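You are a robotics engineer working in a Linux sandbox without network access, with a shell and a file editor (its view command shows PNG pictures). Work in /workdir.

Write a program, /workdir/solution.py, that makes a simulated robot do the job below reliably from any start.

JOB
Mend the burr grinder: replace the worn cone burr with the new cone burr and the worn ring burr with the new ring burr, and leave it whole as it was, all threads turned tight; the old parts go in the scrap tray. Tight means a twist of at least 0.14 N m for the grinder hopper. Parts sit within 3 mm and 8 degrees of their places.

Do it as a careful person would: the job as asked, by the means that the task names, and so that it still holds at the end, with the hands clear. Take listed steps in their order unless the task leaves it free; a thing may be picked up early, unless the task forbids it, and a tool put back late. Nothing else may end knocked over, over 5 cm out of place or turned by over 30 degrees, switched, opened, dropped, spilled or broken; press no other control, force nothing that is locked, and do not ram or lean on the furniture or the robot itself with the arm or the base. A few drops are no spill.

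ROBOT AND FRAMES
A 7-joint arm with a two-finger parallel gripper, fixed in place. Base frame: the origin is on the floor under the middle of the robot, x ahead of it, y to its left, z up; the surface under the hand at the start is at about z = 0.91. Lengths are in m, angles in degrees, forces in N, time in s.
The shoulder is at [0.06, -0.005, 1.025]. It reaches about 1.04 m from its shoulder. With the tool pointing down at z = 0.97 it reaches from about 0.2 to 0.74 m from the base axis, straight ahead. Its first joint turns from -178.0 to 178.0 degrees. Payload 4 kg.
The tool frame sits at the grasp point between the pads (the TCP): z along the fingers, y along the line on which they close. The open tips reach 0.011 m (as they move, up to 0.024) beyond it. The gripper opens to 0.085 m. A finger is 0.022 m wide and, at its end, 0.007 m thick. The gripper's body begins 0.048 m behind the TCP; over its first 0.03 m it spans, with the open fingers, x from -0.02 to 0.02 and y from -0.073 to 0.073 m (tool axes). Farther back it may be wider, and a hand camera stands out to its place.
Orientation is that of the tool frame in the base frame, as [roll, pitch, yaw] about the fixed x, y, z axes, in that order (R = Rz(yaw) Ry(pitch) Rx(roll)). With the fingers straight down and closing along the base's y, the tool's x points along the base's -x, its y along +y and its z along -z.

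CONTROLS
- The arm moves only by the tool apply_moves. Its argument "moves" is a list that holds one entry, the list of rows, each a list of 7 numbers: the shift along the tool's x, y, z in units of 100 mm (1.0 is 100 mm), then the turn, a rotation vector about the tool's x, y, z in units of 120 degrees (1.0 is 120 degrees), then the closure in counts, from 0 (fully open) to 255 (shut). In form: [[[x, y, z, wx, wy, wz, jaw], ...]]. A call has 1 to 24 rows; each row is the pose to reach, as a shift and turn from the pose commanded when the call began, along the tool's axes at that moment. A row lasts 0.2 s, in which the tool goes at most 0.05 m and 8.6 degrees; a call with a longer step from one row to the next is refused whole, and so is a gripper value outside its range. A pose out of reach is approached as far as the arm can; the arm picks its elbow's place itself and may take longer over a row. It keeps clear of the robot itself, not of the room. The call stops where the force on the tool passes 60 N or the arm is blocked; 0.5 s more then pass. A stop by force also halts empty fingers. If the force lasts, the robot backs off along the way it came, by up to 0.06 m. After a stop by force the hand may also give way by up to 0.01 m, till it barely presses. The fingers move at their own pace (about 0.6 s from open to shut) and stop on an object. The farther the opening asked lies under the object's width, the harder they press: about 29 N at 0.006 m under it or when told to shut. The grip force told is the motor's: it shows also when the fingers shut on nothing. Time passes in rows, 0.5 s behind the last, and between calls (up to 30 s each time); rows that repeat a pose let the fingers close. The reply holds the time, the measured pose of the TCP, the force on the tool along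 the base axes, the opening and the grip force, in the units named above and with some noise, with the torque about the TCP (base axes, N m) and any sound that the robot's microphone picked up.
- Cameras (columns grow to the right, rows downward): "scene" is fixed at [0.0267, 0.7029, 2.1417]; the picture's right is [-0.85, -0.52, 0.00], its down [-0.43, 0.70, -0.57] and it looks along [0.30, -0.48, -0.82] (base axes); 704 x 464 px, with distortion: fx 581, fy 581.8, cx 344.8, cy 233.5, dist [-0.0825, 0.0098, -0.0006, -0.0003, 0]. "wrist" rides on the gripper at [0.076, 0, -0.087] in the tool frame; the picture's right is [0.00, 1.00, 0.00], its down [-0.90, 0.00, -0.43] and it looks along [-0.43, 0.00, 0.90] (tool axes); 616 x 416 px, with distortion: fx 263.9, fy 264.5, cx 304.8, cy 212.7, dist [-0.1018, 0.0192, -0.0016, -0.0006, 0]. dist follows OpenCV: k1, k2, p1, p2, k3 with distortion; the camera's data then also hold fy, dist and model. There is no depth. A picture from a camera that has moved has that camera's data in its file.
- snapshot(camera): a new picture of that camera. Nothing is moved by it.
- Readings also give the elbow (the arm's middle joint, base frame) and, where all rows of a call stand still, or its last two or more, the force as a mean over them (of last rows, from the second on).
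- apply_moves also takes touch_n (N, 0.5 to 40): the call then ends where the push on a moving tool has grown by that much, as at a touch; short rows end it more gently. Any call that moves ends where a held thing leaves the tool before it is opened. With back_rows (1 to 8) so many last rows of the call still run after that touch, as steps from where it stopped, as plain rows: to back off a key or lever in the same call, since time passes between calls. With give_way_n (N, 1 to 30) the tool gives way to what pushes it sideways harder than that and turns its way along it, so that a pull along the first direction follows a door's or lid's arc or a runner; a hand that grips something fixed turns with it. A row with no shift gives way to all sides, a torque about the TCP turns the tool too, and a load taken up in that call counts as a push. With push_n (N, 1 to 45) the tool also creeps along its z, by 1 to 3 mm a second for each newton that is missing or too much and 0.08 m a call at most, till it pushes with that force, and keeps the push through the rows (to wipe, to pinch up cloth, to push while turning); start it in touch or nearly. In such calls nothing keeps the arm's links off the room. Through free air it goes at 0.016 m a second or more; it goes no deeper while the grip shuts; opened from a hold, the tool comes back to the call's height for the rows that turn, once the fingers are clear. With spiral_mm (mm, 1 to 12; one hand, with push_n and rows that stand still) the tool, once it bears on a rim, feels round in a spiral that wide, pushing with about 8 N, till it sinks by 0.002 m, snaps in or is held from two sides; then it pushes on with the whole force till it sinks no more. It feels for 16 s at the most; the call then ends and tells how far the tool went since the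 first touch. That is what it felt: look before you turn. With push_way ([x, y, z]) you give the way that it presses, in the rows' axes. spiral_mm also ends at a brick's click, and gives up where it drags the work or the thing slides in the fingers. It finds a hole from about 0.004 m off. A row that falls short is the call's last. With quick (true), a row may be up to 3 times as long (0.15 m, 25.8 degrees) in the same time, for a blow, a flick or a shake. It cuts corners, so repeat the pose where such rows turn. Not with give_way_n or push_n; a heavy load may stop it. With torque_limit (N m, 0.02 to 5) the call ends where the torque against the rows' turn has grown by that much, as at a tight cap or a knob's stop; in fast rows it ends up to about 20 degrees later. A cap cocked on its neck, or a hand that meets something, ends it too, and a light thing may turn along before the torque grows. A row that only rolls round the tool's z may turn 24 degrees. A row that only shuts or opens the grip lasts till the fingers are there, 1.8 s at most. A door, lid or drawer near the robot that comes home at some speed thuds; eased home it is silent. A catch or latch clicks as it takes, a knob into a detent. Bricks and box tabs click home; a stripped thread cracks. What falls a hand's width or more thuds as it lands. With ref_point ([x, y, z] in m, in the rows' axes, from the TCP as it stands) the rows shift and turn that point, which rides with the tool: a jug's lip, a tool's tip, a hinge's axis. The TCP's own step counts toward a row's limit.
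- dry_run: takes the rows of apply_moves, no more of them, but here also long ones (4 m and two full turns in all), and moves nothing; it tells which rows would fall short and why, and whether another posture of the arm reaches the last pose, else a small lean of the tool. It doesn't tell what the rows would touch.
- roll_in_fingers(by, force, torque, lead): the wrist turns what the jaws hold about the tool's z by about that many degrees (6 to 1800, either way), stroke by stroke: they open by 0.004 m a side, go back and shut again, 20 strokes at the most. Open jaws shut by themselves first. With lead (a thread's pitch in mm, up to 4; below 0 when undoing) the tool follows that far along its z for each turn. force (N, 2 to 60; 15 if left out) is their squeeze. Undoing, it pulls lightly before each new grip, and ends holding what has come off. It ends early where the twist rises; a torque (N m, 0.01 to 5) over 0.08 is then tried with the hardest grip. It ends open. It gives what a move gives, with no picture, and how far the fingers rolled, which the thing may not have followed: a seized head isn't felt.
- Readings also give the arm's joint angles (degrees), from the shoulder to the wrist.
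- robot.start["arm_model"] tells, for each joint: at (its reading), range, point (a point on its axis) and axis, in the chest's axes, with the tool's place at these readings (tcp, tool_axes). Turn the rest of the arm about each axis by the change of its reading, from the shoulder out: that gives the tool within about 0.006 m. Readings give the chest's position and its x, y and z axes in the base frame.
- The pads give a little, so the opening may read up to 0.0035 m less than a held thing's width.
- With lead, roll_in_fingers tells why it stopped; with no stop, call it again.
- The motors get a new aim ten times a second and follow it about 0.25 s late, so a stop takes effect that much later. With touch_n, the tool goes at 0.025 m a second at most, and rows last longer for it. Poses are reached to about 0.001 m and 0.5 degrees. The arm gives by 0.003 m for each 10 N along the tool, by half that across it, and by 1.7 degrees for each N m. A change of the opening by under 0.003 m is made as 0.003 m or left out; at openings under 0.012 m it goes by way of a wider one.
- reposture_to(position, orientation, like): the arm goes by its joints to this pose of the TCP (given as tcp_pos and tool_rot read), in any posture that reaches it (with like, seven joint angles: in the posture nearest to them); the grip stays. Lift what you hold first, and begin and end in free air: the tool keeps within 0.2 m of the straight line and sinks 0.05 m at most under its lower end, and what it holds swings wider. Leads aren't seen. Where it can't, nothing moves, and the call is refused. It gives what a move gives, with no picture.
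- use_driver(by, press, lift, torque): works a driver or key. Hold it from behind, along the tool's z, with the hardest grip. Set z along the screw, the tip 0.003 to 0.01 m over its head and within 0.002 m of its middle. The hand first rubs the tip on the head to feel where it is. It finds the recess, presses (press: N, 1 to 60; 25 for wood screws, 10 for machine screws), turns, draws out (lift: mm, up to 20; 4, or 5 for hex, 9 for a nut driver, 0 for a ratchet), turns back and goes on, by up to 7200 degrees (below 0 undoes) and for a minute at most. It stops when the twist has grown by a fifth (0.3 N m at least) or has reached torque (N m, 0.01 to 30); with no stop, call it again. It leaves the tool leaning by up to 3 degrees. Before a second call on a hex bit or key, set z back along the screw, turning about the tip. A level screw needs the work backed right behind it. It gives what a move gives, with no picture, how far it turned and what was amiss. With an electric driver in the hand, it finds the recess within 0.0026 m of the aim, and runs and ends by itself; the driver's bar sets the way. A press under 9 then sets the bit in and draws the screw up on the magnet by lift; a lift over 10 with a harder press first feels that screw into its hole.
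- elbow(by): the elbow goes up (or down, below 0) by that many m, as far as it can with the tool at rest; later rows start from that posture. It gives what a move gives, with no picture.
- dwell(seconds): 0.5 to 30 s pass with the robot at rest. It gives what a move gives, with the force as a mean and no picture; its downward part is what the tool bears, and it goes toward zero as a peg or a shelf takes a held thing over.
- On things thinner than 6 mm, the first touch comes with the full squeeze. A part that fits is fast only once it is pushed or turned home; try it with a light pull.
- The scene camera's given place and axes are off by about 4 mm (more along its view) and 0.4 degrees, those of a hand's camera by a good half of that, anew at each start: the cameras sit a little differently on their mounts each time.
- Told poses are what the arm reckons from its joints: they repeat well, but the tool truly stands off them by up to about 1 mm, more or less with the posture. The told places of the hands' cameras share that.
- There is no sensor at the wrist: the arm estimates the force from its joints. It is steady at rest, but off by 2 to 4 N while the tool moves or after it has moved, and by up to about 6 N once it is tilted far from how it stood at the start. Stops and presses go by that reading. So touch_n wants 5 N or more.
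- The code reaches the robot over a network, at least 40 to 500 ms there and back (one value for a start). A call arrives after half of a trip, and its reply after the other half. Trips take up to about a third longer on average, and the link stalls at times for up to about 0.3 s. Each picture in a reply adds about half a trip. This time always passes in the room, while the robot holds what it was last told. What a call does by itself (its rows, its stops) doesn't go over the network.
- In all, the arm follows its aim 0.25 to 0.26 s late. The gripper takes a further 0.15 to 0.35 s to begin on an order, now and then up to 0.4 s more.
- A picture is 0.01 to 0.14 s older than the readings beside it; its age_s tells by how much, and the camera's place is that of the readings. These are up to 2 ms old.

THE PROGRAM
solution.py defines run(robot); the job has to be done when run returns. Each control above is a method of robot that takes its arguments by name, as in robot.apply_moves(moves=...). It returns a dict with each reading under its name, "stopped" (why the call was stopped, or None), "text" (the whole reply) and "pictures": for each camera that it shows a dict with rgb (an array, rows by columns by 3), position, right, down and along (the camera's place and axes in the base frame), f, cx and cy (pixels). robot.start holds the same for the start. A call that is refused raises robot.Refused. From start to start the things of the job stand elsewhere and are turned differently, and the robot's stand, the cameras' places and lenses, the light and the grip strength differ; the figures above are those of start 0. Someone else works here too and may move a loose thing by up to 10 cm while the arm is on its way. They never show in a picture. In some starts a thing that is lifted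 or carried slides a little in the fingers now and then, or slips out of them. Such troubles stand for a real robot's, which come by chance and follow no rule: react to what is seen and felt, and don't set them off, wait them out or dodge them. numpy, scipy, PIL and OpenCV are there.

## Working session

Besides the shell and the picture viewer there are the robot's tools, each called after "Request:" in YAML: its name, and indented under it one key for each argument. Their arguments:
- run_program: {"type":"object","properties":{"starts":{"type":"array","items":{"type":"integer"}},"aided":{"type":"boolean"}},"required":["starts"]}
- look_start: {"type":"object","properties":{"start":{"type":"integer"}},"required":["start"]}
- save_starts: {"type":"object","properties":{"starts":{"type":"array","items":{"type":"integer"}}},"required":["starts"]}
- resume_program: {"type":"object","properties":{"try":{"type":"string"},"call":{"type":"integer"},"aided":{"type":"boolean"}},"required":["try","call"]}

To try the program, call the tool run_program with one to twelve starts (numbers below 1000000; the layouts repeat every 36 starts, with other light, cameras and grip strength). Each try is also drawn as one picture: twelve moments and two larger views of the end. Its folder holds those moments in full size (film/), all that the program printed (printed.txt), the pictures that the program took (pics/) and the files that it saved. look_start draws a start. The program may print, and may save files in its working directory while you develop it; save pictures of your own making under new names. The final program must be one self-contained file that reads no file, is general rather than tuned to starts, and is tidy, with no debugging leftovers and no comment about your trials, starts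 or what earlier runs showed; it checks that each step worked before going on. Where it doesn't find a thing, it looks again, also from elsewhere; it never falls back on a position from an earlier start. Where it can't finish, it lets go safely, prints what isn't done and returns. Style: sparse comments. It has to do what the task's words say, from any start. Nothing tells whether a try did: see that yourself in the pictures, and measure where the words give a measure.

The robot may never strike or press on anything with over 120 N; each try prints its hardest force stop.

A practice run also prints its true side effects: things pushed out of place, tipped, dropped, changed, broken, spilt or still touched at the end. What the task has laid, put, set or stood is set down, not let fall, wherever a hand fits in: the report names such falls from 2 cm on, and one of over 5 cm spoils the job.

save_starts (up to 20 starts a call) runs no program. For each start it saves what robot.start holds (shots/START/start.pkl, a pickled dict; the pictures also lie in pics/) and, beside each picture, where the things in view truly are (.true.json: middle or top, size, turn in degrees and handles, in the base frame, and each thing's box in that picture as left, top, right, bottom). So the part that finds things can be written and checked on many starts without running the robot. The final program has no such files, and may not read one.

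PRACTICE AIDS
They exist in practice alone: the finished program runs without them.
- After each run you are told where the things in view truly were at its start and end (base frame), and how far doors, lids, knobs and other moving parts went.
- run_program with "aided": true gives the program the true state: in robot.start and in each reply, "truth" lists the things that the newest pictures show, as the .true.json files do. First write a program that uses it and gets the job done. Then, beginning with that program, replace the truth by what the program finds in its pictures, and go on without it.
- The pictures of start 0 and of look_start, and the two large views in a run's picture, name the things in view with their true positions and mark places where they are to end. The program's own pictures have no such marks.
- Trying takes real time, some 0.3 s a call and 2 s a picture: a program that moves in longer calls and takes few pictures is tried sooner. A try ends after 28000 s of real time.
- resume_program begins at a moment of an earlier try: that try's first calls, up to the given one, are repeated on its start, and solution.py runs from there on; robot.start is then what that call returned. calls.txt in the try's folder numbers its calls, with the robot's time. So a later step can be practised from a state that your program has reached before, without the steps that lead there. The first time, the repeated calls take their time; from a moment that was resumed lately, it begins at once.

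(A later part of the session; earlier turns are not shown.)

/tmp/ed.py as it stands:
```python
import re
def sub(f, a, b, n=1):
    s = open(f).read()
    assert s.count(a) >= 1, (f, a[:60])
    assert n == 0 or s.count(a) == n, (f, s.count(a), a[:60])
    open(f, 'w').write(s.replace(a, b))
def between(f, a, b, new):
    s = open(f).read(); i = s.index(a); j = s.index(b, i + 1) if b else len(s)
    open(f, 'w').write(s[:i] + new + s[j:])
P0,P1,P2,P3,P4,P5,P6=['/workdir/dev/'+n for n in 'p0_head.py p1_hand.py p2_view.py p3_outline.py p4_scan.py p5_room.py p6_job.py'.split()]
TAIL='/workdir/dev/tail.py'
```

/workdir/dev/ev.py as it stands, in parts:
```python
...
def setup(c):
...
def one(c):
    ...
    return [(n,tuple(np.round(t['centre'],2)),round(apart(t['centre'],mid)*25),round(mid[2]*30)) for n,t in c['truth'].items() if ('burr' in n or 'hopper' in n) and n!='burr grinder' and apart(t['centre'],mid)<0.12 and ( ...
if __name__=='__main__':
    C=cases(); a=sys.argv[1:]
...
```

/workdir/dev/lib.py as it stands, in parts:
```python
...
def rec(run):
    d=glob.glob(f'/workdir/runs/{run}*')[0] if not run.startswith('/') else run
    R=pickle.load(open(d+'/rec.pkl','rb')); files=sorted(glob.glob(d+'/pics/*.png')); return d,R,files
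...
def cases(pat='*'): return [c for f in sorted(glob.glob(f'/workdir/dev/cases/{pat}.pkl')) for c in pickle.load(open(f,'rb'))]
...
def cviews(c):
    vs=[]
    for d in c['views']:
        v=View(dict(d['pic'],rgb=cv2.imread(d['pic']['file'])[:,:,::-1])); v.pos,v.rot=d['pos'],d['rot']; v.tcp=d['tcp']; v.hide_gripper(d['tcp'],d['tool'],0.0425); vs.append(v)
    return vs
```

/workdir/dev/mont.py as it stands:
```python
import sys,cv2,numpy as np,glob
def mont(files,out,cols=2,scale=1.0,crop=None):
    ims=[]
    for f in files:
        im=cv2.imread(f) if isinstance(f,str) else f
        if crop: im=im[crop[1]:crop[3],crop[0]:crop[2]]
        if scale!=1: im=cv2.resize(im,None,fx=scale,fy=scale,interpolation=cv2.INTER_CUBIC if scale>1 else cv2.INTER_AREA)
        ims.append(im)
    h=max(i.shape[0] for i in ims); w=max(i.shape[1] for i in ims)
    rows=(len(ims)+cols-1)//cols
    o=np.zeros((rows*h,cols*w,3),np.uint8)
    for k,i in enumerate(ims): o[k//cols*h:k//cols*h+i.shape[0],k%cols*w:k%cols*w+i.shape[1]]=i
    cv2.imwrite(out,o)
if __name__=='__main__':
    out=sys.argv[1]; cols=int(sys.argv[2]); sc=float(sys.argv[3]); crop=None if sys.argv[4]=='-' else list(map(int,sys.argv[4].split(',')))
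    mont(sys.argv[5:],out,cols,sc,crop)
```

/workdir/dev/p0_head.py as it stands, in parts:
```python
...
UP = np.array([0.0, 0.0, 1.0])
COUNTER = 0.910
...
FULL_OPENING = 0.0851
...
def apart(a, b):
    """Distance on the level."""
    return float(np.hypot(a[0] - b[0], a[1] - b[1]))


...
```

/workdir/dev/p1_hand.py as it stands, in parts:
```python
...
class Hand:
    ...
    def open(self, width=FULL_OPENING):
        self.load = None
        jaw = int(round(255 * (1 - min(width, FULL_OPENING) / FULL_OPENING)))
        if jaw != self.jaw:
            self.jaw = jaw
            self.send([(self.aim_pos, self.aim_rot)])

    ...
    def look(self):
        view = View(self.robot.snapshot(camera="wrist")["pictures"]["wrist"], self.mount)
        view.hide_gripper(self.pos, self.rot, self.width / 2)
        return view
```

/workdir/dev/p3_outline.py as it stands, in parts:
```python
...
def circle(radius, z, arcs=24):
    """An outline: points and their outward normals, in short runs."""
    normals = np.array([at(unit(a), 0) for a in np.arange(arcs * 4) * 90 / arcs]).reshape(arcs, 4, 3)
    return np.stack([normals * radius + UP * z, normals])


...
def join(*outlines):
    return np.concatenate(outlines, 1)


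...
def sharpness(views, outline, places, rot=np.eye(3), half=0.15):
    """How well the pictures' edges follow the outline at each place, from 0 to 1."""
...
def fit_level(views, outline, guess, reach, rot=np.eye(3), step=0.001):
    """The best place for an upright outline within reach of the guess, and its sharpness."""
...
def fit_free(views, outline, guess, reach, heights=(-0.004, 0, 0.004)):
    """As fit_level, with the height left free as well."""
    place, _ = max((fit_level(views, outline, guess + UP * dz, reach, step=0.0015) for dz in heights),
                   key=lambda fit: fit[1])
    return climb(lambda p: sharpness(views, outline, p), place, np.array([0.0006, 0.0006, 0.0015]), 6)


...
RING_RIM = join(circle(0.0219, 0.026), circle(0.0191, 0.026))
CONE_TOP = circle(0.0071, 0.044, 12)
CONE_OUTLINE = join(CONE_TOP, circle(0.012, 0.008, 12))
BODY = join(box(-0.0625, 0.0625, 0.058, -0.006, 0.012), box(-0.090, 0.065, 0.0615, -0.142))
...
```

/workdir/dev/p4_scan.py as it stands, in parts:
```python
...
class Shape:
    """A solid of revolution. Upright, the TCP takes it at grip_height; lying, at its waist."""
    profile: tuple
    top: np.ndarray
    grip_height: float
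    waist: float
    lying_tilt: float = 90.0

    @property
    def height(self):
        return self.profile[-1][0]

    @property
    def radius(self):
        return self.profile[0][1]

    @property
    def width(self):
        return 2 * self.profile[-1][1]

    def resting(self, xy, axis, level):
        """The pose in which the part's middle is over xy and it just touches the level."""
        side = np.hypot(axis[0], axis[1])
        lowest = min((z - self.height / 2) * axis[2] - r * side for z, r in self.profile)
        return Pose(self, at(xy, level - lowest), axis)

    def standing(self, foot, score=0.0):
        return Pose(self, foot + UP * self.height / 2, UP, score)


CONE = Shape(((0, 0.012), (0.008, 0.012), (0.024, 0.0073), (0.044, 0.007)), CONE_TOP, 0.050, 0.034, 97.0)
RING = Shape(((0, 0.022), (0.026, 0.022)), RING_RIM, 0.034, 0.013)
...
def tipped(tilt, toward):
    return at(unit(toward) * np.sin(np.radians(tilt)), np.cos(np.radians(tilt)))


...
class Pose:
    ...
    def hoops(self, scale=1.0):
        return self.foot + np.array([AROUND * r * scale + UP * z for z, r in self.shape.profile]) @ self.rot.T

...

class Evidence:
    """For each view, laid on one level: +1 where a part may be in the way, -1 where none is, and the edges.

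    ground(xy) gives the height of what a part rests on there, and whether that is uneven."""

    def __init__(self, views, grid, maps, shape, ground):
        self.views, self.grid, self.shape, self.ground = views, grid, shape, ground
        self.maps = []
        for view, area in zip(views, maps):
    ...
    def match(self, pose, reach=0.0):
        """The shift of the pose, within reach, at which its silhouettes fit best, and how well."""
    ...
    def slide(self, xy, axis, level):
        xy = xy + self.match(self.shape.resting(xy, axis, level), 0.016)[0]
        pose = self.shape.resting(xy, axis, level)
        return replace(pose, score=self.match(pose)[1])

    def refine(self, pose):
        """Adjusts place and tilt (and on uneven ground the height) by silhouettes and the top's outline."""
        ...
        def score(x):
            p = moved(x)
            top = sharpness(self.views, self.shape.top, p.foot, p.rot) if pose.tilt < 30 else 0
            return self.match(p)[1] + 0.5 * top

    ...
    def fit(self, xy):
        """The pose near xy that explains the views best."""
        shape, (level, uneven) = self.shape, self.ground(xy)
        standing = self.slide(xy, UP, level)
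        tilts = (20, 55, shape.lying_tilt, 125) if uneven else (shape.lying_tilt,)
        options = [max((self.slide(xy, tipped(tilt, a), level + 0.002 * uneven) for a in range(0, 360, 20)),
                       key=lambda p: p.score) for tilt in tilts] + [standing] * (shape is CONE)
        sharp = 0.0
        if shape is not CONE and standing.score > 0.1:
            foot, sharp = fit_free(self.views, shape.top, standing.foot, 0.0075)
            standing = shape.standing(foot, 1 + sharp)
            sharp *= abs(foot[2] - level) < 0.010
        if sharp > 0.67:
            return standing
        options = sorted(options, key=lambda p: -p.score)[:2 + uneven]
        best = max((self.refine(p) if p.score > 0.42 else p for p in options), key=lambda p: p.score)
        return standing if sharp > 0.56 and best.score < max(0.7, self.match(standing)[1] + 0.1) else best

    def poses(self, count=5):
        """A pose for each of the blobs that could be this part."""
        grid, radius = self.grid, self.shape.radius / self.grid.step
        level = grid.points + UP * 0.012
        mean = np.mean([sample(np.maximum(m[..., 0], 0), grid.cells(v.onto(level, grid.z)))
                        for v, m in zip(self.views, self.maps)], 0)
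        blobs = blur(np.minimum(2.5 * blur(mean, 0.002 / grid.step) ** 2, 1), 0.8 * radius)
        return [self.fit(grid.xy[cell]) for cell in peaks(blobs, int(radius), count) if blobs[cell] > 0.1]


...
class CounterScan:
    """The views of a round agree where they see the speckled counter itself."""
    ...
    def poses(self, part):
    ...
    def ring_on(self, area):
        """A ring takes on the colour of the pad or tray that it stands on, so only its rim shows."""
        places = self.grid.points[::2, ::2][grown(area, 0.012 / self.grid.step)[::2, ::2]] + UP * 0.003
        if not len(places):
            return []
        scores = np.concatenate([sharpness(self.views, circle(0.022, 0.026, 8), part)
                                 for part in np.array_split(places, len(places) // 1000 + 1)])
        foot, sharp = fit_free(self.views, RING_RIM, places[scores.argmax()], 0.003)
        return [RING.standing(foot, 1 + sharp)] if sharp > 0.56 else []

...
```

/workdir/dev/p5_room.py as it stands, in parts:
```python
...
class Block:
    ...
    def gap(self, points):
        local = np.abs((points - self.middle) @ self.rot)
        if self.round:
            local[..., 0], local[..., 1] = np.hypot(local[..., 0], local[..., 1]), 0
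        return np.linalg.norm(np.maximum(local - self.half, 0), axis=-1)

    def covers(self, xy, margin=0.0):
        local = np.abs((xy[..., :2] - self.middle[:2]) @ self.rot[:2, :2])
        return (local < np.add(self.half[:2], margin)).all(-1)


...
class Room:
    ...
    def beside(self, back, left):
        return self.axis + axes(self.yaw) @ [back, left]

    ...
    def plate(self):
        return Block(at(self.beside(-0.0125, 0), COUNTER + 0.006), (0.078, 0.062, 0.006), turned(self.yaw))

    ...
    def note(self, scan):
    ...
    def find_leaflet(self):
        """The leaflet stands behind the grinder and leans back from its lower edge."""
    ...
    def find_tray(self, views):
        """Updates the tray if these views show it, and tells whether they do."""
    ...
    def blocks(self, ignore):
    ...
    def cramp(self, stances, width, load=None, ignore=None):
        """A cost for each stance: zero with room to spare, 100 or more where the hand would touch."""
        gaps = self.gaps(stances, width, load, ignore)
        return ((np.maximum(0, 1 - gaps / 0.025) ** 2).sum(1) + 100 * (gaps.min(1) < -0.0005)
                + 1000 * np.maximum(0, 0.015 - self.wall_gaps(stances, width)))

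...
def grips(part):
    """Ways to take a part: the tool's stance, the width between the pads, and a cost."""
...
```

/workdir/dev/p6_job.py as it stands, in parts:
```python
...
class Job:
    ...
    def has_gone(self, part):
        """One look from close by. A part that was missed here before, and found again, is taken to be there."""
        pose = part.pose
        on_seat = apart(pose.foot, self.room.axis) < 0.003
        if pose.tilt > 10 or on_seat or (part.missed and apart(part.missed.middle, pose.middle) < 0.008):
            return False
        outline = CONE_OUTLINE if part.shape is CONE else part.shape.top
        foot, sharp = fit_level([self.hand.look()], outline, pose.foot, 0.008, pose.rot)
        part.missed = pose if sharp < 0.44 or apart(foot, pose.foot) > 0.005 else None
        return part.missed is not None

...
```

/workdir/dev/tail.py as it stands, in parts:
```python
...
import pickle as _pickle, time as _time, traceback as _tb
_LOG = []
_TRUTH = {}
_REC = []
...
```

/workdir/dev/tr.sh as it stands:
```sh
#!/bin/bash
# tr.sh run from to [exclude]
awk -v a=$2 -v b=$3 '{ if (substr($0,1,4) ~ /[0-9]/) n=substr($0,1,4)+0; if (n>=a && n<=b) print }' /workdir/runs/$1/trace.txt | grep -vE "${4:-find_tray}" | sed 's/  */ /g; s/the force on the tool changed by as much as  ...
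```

View /workdir/v/a.png

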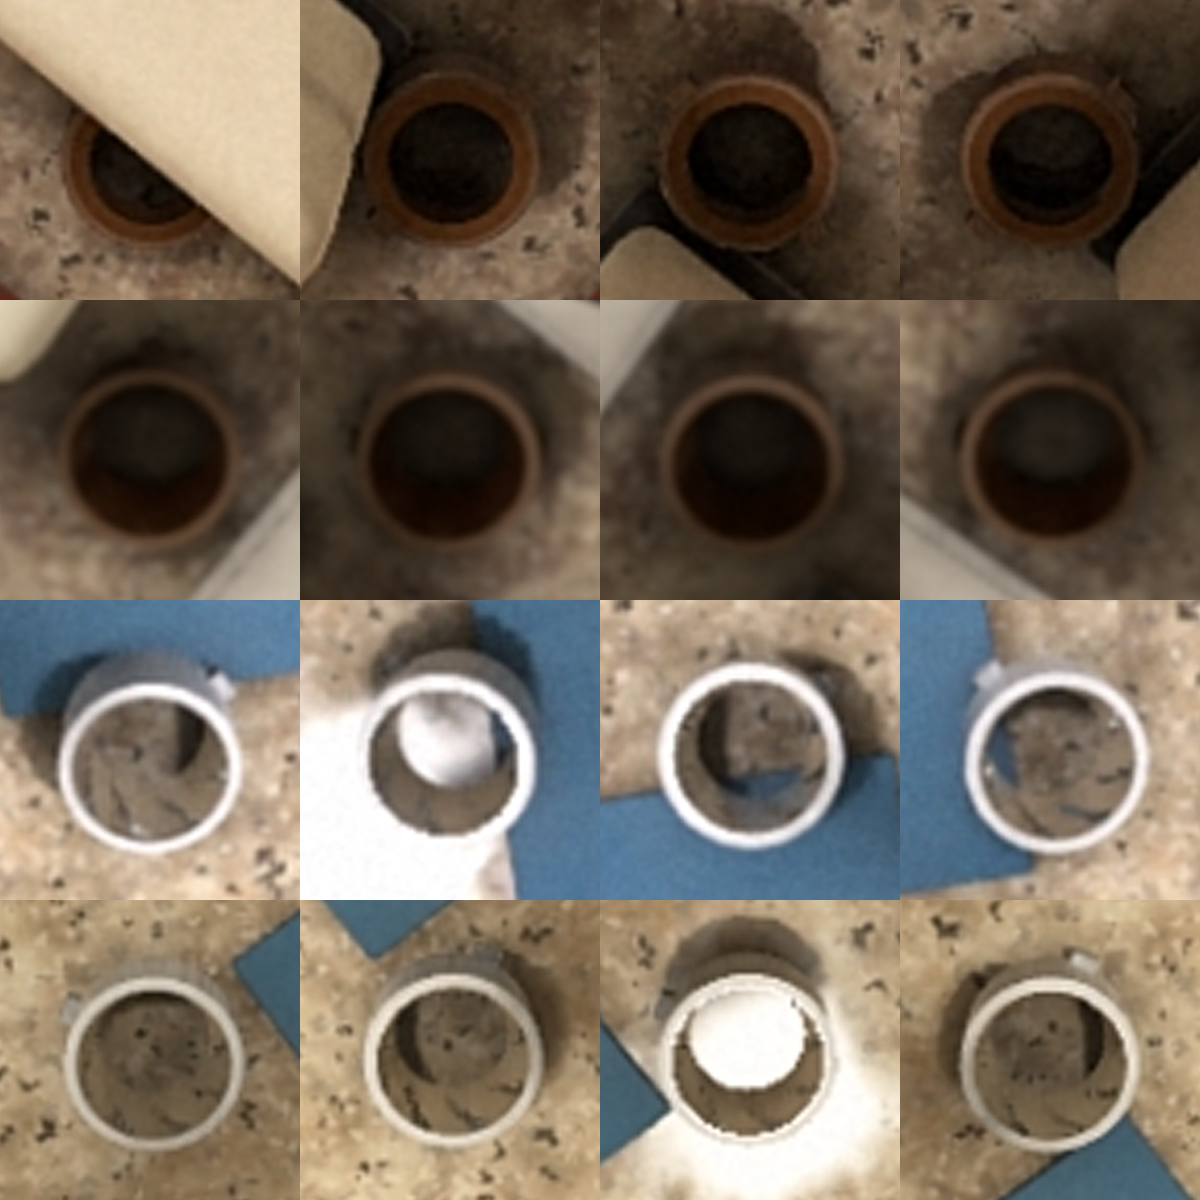

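```bash
cd /workdir && dev/tr.sh 024_start31 197 290 'find_tray|new ring|hopper' 170 | head -50; python - <<'E'
exec(open('/workdir/dev/lib.py').read())
d,R,f=rec('024_start31'); print(R[0][2].keys()); print([t for t in R[0][2]['truth']])
E
```

```text
 197 482.9 survey: at G[6.6, 86.5] z1105 
 199 490.1 cross: G[-0.3, -0.3] z1170.3 twist 45  w85.1 wall 218 j1 4 j3 -3
 206 501.7 survey: at G[0.4, -0.6] z1170 
 207 512.1 cross: G[-90.3, 190.2] z1169.7 twist 315  w85.1 wall 172 j1 2 j3 -54
 214 523.7 survey: at G[-89.8, 190.1] z1170 
 new cone burr [463.9, 150.0, 934.9] tilt 23>127 sc 0.75 err [5.9, 14.0, 14.9] true tilt 98 yaw -35.0
 215 531.6 cross: G[9.9, 100.3] z1170.0 twist 45  w85.1 wall 231 j1 20 j3 0
 223 544.7 survey: at G[9.7, 100.9] z1105 
 new cone burr [465.2, 144.9, 932.0] tilt 0>0 sc 0.54 steady err [7.2, 8.9, 12.0] true tilt 98 yaw -35.0
 223 544.7 take new cone burr
 225 555.0 cross: G[11.6, 98.8] z1105.2 twist 240 tilt [0.0, -15.0] w38.5 wall 207 j1 9 j3 -33
 228 559.7 !! Mishap in take: the new cone burr is no longer where it was seen
 228 559.7 recover
 229 562.8 fit_burr new cone burr 
 231 567.5 cross: G[-0.1, 0.5] z1169.9 twist 315  w85.1 wall 225 j1 -25 j3 -47
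 239 580.3 follow_grinder: [450.0, 49.9] yaw 357.5 err [0.5, -0.1] -2.5
 239 580.3 find new cone burr
 241 584.4 cross: G[11.1, 96.0] z1169.7 twist 45  w85.1 wall 229 j1 12 j3 -12
 248 596.1 survey: at G[10.7, 95.7] z1170 
 new cone burr [467.5, 143.4, 932.0] tilt 0>0 sc 0.60 steady err [9.5, 7.4, 12.0] true tilt 98 yaw -35.0
 249 602.4 cross: G[13.6, 94.9] z1170.1 twist 315  w85.1 wall 235 j1 -16 j3 -68
 257 615.7 survey: at G[13.3, 94.0] z1105 
 259 623.6 cross: G[40.1, 180.1] z1169.9 twist 45  w85.1 wall 189 j1 22 j3 -13
 266 635.3 survey: at G[40.0, 180.3] z1170 
 new cone burr [467.8, 147.1, 934.1] tilt 12>64 sc 0.60 err [9.8, 11.1, 14.1] true tilt 98 yaw -35.0
 267 642.9 cross: G[13.2, 97.6] z1170.2 twist 315  w85.1 wall 236 j1 -17 j3 -73
 275 656.0 survey: at G[13.0, 97.9] z1106 
 new cone burr [467.2, 144.0, 932.0] tilt 0>0 sc 0.52 steady err [9.2, 8.0, 12.0] true tilt 98 yaw -35.0
 275 656.0 take new cone burr
 278 668.8 cross: G[13.7, 97.6] z1105.1 twist 240 tilt [0.0, -15.0] w38.1 wall 207 j1 0 j3 -52
 282 677.2 !! Mishap in take: the fingers did not get hold of the new cone burr
 282 677.2 recover
 284 681.5 fit_burr new cone burr 
 286 686.4 cross: G[-0.1, 0.2] z1169.4 twist 315  w85.1 wall 225 j1 -38 j3 -78
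dict_keys(['stopped', 'text', 'clock', 'tcp_pos', 'tool_rot', 'contact_force', 'ft_torque', 'grip_width', 'finger_force', 'joint angles', 'elbow', 'chest position', 'chest axes', 'truth', 'pictures', 'arm_model'])
[{'name': 'new cone burr', 'centre': [0.502, 0.244, 0.932], 'size': [0.024, 0.028, 0.044], 'yaw': -127.0, 'tilt': 0, 'foot_top_z': [0.91, 0.954]}, {'name': 'new ring burr', 'centre': [0.515, 0.329, 0.923], 'size': [0.051, 0.044, 0.026], 'yaw': 64.0, 'tilt': 0, 'foot_top_z': [0.91, 0.936]}, {'name': 'grinder hopper', 'centre': [0.45, 0.05, 1.099], 'size': [0.059, 0.059, 0.078], 'yaw': -90.0, 'tilt': 0, 'foot_top_z': [1.06, 1.138]}, {'name': 'worn cone burr', 'centre': [0.45, 0.05, 1.082], 'size': [0.024, 0.028, 0.044], 'yaw': -90.0, 'tilt': 0, 'foot_top_z': [1.06, 1.104]}, {'name': 'worn ring burr', 'centre': [0.45, 0.05, 1.073], 'size': [0.051, 0.044, 0.026], 'yaw': -90.0, 'tilt': 0, 'foot_top_z': [1.06, 1.086]}, {'name': 'scrap tray', 'top': [0.461, -0.164, 0.914], 'size': [0.134, 0.114], 'yaw': -87.0}, {'name': 'burr grinder', 'centre': [0.438, 0.05, 0.994], 'size': [0.124, 0.155, 0.168], 'yaw': -90.0, 'tilt': 0, 'foot_top_z': [0.91, 1.078]}, {'name': 'grinder leaflet', 'centre': [0.66, -0.046, 1.043], 'size': [0.42, 0.193, 0.265], 'yaw': -94.0, 'tilt': 0, 'foot_top_z': [0.91, 1.175]}, {'name': 'spares pad', 'centre': [0.38, 0.25, 0.912], 'size': [0.09, 0.15, 0.004], 'yaw': -90.0, 'tilt': 0, 'foot_top_z': [0.91, 0.914]}, {'name': 'scrap tray', 'centre': [0.461, -0.164, 0.924], 'size': [0.14, 0.12, 0.028], 'yaw': -87.0, 'tilt': 0, 'foot_top_z': [0.91, 0.938]}]
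```

```bash
cd /workdir && cat > dev/feas.py <<'E'
import sys; args=sys.argv[1:]; __name__='m'
exec(open('/workdir/dev/ev.py').read())
def room_of(run):
    C=cases(run); room,parts=setup(C[0])
    for c in C[:2]:
        vs=cviews(c); scan=CounterScan(vs,room); room.note(scan); room.find_leaflet(); room.find_tray(vs)
    for p in parts: p.pose=None
    return room,parts
def best(room,part):
    options=list(grips(part)); stances=[s for s,_,_ in options]; costs=np.array([c for _,_,c in options])
    for width in {w for _,w,_ in options}:
        costs+=np.array([w==width for _,w,_ in options])*room.cramp(stances,min(width+0.024,FULL_OPENING),ignore=part)
    return options[costs.argmin()],costs.min()
if args:
  room,parts=room_of(args[0])
  for part,tilt in ((parts[3],97),(parts[4],90),(parts[3],0),(parts[4],0),(parts[0],90)):
    print(part.name,tilt)
    for G in ((0,0.076),(0,0.086),(0,0.10),(0,0.12),(-0.105,0),(-0.115,0.03),(-0.075,0),(0,-0.086),(0.085,0.02),(0.09,-0.1)):
        o=''
        for a in range(0,360,30) if tilt else [0]:
            xy=room.beside(*G); part.pose=part.shape.resting(xy,tipped(tilt,room.yaw+a),room.plate.top if room.plate.covers(xy) else COUNTER)
            if min(b.gap(part.pose.hoops()+UP*0.001).min() for b in room.blocks(part))<=0: o+='  .'; continue
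            (s,w,_),c=best(room,part); o+=('  X' if c>=100 else ' %s%s'%('e' if w!=part.shape.width else 'w','r' if s.tilt[0] else ' '))
        print(G,o)
    part.pose=None
E
export OMP_NUM_THREADS=1; time python dev/feas.py 024_start31
```

```text
new cone burr 97
(0, 0.076)  e   .  .  .  .  . e   .  .  .  .  .
(0, 0.086)  e   X  . w   . w  e   X  X w   X  X
(0, 0.1)  e  e  w  w  w  w  e  e  w  w  w  w 
(0, 0.12)  e  w  w  w  w  w  e  w  w  w  w  w 
(-0.105, 0)   .  .  .  X  .  .  .  .  .  X  .  .
(-0.115, 0.03)   X  X e  e  w   . w   . w  e   X  X
(-0.075, 0)   .  .  .  X  .  .  .  .  .  X  .  .
(0, -0.086)  e   X  X w   X  X e   X  . w   .  X
(0.085, 0.02)   .  .  .  X  X  .  .  .  X  X  .  .
(0.09, -0.1)   .  .  X  X  .  .  .  . w   X  X  .
new ring burr 90
(0, 0.076)   .  .  . w   .  .  .  .  . w   .  .
(0, 0.086)  e  e  w  w  w  e  e  e  w  w  w  e 
(0, 0.1)  e  e  w  w  w  w  e  e  w  w  w  w 
(0, 0.12)  e  w  w  w  w  w  e  w  w  w  w  w 
(-0.105, 0)   X  .  .  .  .  .  X  .  .  .  .  .
(-0.115, 0.03)  w  w  w  e  w  w  w  w  w  e  w  w 
(-0.075, 0)   .  .  .  .  .  .  .  .  .  .  .  .
(0, -0.086)  e  e   X w   X e  e  e   X w   X e 
(0.085, 0.02)   X  .  .  X  .  .  X  .  .  X  .  .
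(0.09, -0.1)   X  X  .  X  .  X  X  X  .  X  .  X
new cone burr 0
(0, 0.076)  w 
(0, 0.086)  w 
(0, 0.1)  w 
(0, 0.12)  w 
(-0.105, 0)  w 
(-0.115, 0.03)  w 
(-0.075, 0)   X
(0, -0.086)  w 
(0.085, 0.02)   X
(0.09, -0.1)  w 
new ring burr 0
(0, 0.076)   .
(0, 0.086)  w 
(0, 0.1)  w 
(0, 0.12)  w 
(-0.105, 0)   .
(-0.115, 0.03)  w 
(-0.075, 0)   .
(0, -0.086)  w 
(0.085, 0.02)   .
(0.09, -0.1)   .
hopper 90
(0, 0.076)   .  .  .  .  .  .  .  .  .  .  .  .
(0, 0.086)   .  .  .  .  .  .  .  .  .  .  .  .
(0, 0.1)   X  .  .  .  .  .  X  .  .  .  .  .
(0, 0.12)   X w  w  w  w  w   X w  w  w  w  w 
(-0.105, 0)   .  .  .  .  .  .  .  .  .  .  .  .
(-0.115, 0.03)   .  .  .  X  .  .  .  .  .  X  .  .
(-0.075, 0)   .  .  .  .  .  .  .  .  .  .  .  .
(0, -0.086)   .  .  .  .  .  .  .  .  .  .  .  .
(0.085, 0.02)   .  .  .  .  .  .  .  .  .  .  .  .
(0.09, -0.1)   .  .  .  .  .  .  .  .  .  .  .  .
real	0m3.664s
user	0m3.530s
sys	0m0.132s
```

```bash
cd /workdir && cat > /tmp/e.py <<'E'
exec(open('/tmp/ed.py').read())
between(P4,'        standing = self.slide(xy, UP, level)','    def poses(self, count','''        standing, sharp = self.slide(xy, UP, level), 0.0
        if standing.score > 0.1:
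            foot, sharp = fit_free(self.views, shape.outline, standing.foot, 0.0075)
            sharp *= abs(foot[2] - level) < 0.010
            if sharp > 0.5:
                standing = shape.standing(foot)
                standing.score = self.match(standing)[1]
        if sharp > 0.67 and shape is not CONE:
            return replace(standing, score=1 + sharp)
        tilts = (20, 55, shape.lying_tilt, 125) if uneven else (shape.lying_tilt,)
        options = [max((self.slide(xy, tipped(tilt, a), level + 0.002 * uneven) for a in range(0, 360, 20)),
                       key=lambda p: p.score) for tilt in tilts] + [standing] * (shape is CONE)
        options = sorted(options, key=lambda p: -p.score)[:2 + uneven]
        best = max((self.refine(p) if p.score > 0.42 else p for p in options), key=lambda p: p.score)
        if shape is CONE: LOG.append((sharp, standing, best)); return best
        return replace(standing, score=1 + sharp) if sharp > 0.56 and best.score < max(0.7, standing.score + 0.1) else best

''')
sub(P4,'class Evidence:','LOG = []\nclass Evidence:')
sub(P4,'    top: np.ndarray\n','    outline: np.ndarray\n')
sub(P4,'(0.044, 0.007)), CONE_TOP,','(0.044, 0.007)), CONE_OUTLINE,')
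sub(P4,'sharpness(self.views, self.shape.top, p.foot, p.rot) if pose.tilt < 30','sharpness(self.views, self.shape.outline, p.foot, p.rot) if pose.tilt < 30')
sub(P4,'return [RING.standing(foot, 1 + sharp)] if sharp > 0.56 else []','return [RING.standing(foot, 1 + sharp)] if sharp > 0.63 else []')
sub(P3,'''CONE_TOP = circle(0.0071, 0.044, 12)
CONE_OUTLINE = join(CONE_TOP, circle(0.012, 0.008, 12))''','CONE_OUTLINE = join(circle(0.0071, 0.044, 12), circle(0.012, 0.008, 12))')
sub(P6,'''        outline = CONE_OUTLINE if part.shape is CONE else part.shape.top
        foot, sharp = fit_level([self.hand.look()], outline,''','''        foot, sharp = fit_level([self.hand.look()], part.shape.outline,''')
E
python /tmp/e.py; cat > /tmp/a.py <<'E'
import sys; __name__='m'
exec(open('/workdir/dev/ev.py').read())
def f(c):
    t=c['truth']['new cone burr']; mid=np.mean([v['pos'] for v in c['views']],0); LOG.clear()
    one(dict(c,only=['new cone burr'])); o=[]
    for sharp,s,b in LOG:
        e=(b.middle-t['centre'])*1000; on=np.linalg.norm(e)<20
        if on or sharp>0.52: o.append('%s %s:%d d%.0f T%d sharp %.2f st %.2f e%s best %.2f t%.0f e%s'%('ON ' if on else 'off',c['run'][1:].replace('start',''),c['k'],apart(mid,t['centre'])*1000,t['tilt'],sharp,s.score,np.round((s.middle-t['centre'])*1000,1),b.score,b.tilt,np.round(e,1)))
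    return o
C=[c for c in cases() if 'new cone burr' in c['truth'] and apart(np.mean([v['pos'] for v in c['views']],0),c['truth']['new cone burr']['centre'])<0.075]
keep={}
for c in C: keep.setdefault((c['run'],tuple(np.round(c['truth']['new cone burr']['centre'],2)),round(c['views'][0]['tcp'][2]*20)),c)
import __main__; f.__module__='__main__'; __main__.f=f
with Pool(2) as p: print('\n'.join(sorted(l for r in p.map(f,list(keep.values()),1) for l in r)))
E
export OMP_NUM_THREADS=1 OPENBLAS_NUM_THREADS=1; time python /tmp/a.py
```

```text
ON  21_15:101 d1 T0 sharp 0.47 st 0.74 e[-1.3  0.5  0. ] best 0.75 t2 e[-1.4  0.   0.4]
ON  21_15:92 d3 T0 sharp 0.55 st 0.79 e[-0.6  1.  -3.7] best 0.84 t3 e[-1.2 -0.3  0.6]
ON  21_9:101 d3 T0 sharp 0.52 st 0.92 e[ 1.   0.4 -3.7] best 0.90 t3 e[ 0.8 -0.7  0.5]
ON  22_12:118 d2 T0 sharp 0.65 st 1.11 e[-0.6 -0.3 -0.2] best 1.11 t1 e[-0.9  0.2  0.1]
ON  22_13:104 d5 T0 sharp 0.50 st 0.92 e[-1.2  1.5 -4. ] best 0.92 t1 e[-1.5  0.1  0.2]
ON  22_16:113 d16 T11 sharp 0.54 st 0.44 e[ 8.8 -1.1 -2.8] best 0.95 t8 e[-0.6  1.  -0.5]
ON  22_16:136 d1 T0 sharp 0.53 st 0.88 e[ 0.2 -0.   1.7] best 0.90 t0 e[0.3 0.4 0. ]
ON  22_16:29 d54 T14 sharp 0.57 st 0.54 e[ 6.5  0.8 -7.3] best 0.81 t26 e[4.3 3.7 0.4]
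ON  22_16:94 d1 T14 sharp 0.57 st 0.54 e[ 6.1 -0.2 -5.5] best 0.90 t10 e[-1.1  0.7 -1. ]
ON  22_17:101 d2 T0 sharp 0.50 st 0.86 e[ 0.7 -0.1 -0. ] best 0.89 t1 e[0.6 0.9 0.2]
ON  22_18:115 d37 T0 sharp 0.57 st 0.90 e[-0.1  0.3 -4. ] best 0.93 t1 e[0.  1.  0.1]
ON  22_18:91 d12 T0 sharp 0.47 st 0.91 e[-0.8  0.6  0. ] best 0.91 t1 e[-0.3  0.7  0.1]
ON  22_19:138 d2 T0 sharp 0.54 st 0.79 e[ 1.5 -0.4  1.7] best 0.86 t1 e[ 0.6 -0.1  0.2]
ON  22_19:99 d33 T13 sharp 0.54 st 0.51 e[ 6.8 -2.  -5.4] best 0.78 t20 e[ 4.  -1.1  0.8]
ON  22_20:103 d1 T0 sharp 0.46 st 0.78 e[-0.2  0.1  0. ] best 0.79 t1 e[-0.1 -0.6  0.2]
ON  22_20:175 d2 T126 sharp 0.44 st 0.46 e[3.8 5.8 4. ] best 0.92 t125 e[ 2.1 -0.5  1. ]
ON  22_20:266 d12 T126 sharp 0.54 st 0.40 e[ 6.2 -4.6  8.5] best 0.76 t126 e[ 1.4 -0.6  1. ]
ON  22_21:121 d2 T0 sharp 0.55 st 0.93 e[-0.4 -1.1 -0. ] best 0.94 t1 e[-0.6 -1.   0.1]
ON  22_21:98 d2 T18 sharp 0.53 st 0.73 e[ 2.  -3.3 -6.9] best 0.98 t14 e[ 0.1 -0.5 -0.2]
ON  22_22:94 d3 T0 sharp 0.46 st 0.80 e[ 0.7 -1.1  0. ] best 0.83 t3 e[ 0.5 -1.4  0.5]
ON  22_24:98 d2 T0 sharp 0.52 st 0.92 e[-1.   0.6 -4. ] best 0.94 t0 e[0.1 0.8 0.1]
ON  22_26:123 d3 T0 sharp 0.46 st 0.78 e[-1.3 -0.4  0. ] best 0.80 t1 e[-1.1  0.   0.2]
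ON  22_26:32 d68 T0 sharp 0.64 st 0.93 e[ 0.8 -1.3 -0.2] best 1.05 t2 e[-0.6  1.  -2.7]
ON  22_26:99 d1 T0 sharp 0.56 st 0.93 e[-0.3  0.1 -4.1] best 0.97 t3 e[-1.3  0.2 -2. ]
ON  24_25:169 d5 T0 sharp 0.56 st 1.02 e[ 0.5 -1.4  0.1] best 1.03 t1 e[ 0.3 -1.4  0.2]
ON  24_25:199 d41 T0 sharp 0.50 st 0.35 e[ 1.5 -1.7  3.9] best 0.55 t17 e[ 4.5 -5.5  2.7]
ON  24_29:148 d47 T0 sharp 0.56 st 0.85 e[ 1.   0.5 -1.5] best 0.97 t4 e[-1.5  1.3  0.9]
ON  24_30:157 d49 T0 sharp 0.52 st 0.92 e[-0.7 -1.2 -4.2] best 0.93 t2 e[-1.1 -0.5  0.3]
ON  24_30:187 d22 T0 sharp 0.58 st 0.96 e[ 0.5 -0.2  0.1] best 1.01 t3 e[-1.5  0.2  0.6]
ON  24_30:196 d0 T0 sharp 0.53 st 0.89 e[ 0.9 -0.3 -1.3] best 0.89 t2 e[ 0.3 -0.3  0.3]
ON  24_31:140 d0 T0 sharp 0.47 st 0.80 e[-1.4  0.2  0. ] best 0.82 t2 e[-0.6  0.7  0.4]
ON  24_31:170 d39 T98 sharp 0.57 st 0.45 e[15.7 14.2 16.1] best 0.88 t94 e[-0.5  0.3  0.9]
ON  24_31:179 d15 T98 sharp 0.53 st 0.60 e[10.3 10.8  7.2] best 1.03 t96 e[-0.4  0.1  0.5]
ON  24_31:303 d16 T98 sharp 0.56 st 0.46 e[ 7.   5.1 17.3] best 0.85 t101 e[1.3 0.5 1.2]
ON  24_31:312 d12 T98 sharp 0.55 st 0.61 e[13.6  7.4  5.6] best 0.99 t102 e[1.4 0.5 1.3]
ON  24_34:135 d53 T0 sharp 0.65 st 0.93 e[-0.5  1.4  0. ] best 0.94 t1 e[-0.3  1.7  0.2]
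ON  24_35:179 d42 T0 sharp 0.60 st 0.87 e[0.7 0.3 0.6] best 0.89 t0 e[0.2 0.8 0.1]
off 21_15:101 d1 T0 sharp 0.53 st 0.02 e[  83.2 -230.     4.1] best 0.41 t125 e[  81.5 -246.5   -1.6]
off 21_15:92 d3 T0 sharp 0.53 st 0.06 e[  84.7 -234.1   -4. ] best 0.35 t125 e[  80.9 -245.9   -1.6]
off 21_15:92 d3 T0 sharp 0.53 st 0.35 e[-80.7 -82.7   4. ] best 0.56 t92 e[ -86.7 -106.   -10.5]
off 21_15:92 d3 T0 sharp 0.61 st 0.08 e[ 134.9 -192.5    8.1] best 0.55 t128 e[ 132.1 -205.3    1.3]
off 22_12:118 d2 T0 sharp 0.57 st 0.24 e[ 37.2 116.2   0.6] best 0.56 t92 e[ 28.9 133.1 -14.4]
off 22_13:104 d5 T0 sharp 0.62 st 0.38 e[-187.7   -7.7   -1. ] best 0.76 t98 e[-179.2  -22.3   -7.9]
off 22_16:29 d54 T14 sharp 0.56 st 0.33 e[128.5  60.5  -7. ] best 0.66 t98 e[112.1  77.4 -15. ]
off 22_20:103 d1 T0 sharp 0.55 st 0.30 e[ 45.6 128.7  -4. ] best 0.79 t97 e[ 41.5 129.9  -7.4]
off 22_20:175 d2 T126 sharp 0.58 st 0.43 e[-28.8  43.8   7.8] best 0.73 t95 e[-44.1  40.9  -7.2]
off 22_20:266 d12 T126 sharp 0.58 st 0.34 e[-24.4  46.2   3. ] best 0.69 t93 e[-45.8  40.1  -6.7]
off 22_22:94 d3 T0 sharp 0.52 st 0.23 e[-65.2  52.9  -0.2] best 0.49 t96 e[-58.9  60.9 -11.4]
off 22_22:94 d3 T0 sharp 0.55 st 0.33 e[-27.6 175.2  -0.1] best 0.45 t97 e[-24.7 185.5 -11.9]
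off 22_26:99 d1 T0 sharp 0.55 st 0.22 e[-154.8 -212.3   -8.1] best 0.50 t97 e[-157.5 -208.5  -15.7]
off 24_25:169 d5 T0 sharp 0.56 st 0.36 e[163.9  17.8  -5.9] best 0.74 t99 e[160.2  16.2 -11.1]
off 24_25:199 d41 T0 sharp 0.55 st 0.19 e[  20.8   91.4 -153. ] best 0.74 t100 e[  33.6   74.7 -159.7]
off 24_25:199 d41 T0 sharp 0.56 st -0.03 e[ -41.8 -242.  -147.9] best 0.48 t124 e[ -56.1 -218.1 -152.8]
off 24_31:140 d0 T0 sharp 0.54 st 0.29 e[ 2.3 85.8 -6.8] best 0.70 t101 e[ -0.5  81.4 -11.1]
off 24_31:170 d39 T98 sharp 0.52 st 0.05 e[100.9 -79.   14.2] best 0.40 t97 e[110.8 -89.8   0.2]
off 24_31:170 d39 T98 sharp 0.56 st 0.31 e[-190.9  104.4    4.9] best 0.51 t94 e[-195.3   94.     1.1]
off 24_31:170 d39 T98 sharp 0.59 st 0.15 e[ 54.3 190.4  13.3] best 0.66 t89 e[ 51.1 208.9   2.4]
off 24_31:303 d16 T98 sharp 0.53 st 0.18 e[ 57.1 194.4   8.1] best 0.62 t96 e[ 66.6 213.9   0.5]
off 24_34:135 d53 T0 sharp 0.65 st 0.39 e[134.1 191.6  -0.3] best 0.63 t98 e[140.3 203.3  -7.8]
off 24_35:179 d42 T0 sharp 0.63 st 0.31 e[-120.5  -90.8   -3.5] best 0.64 t95 e[-137.   -92.6   -7.2]
real	0m58.080s
user	1m52.148s
sys	0m2.230s
```

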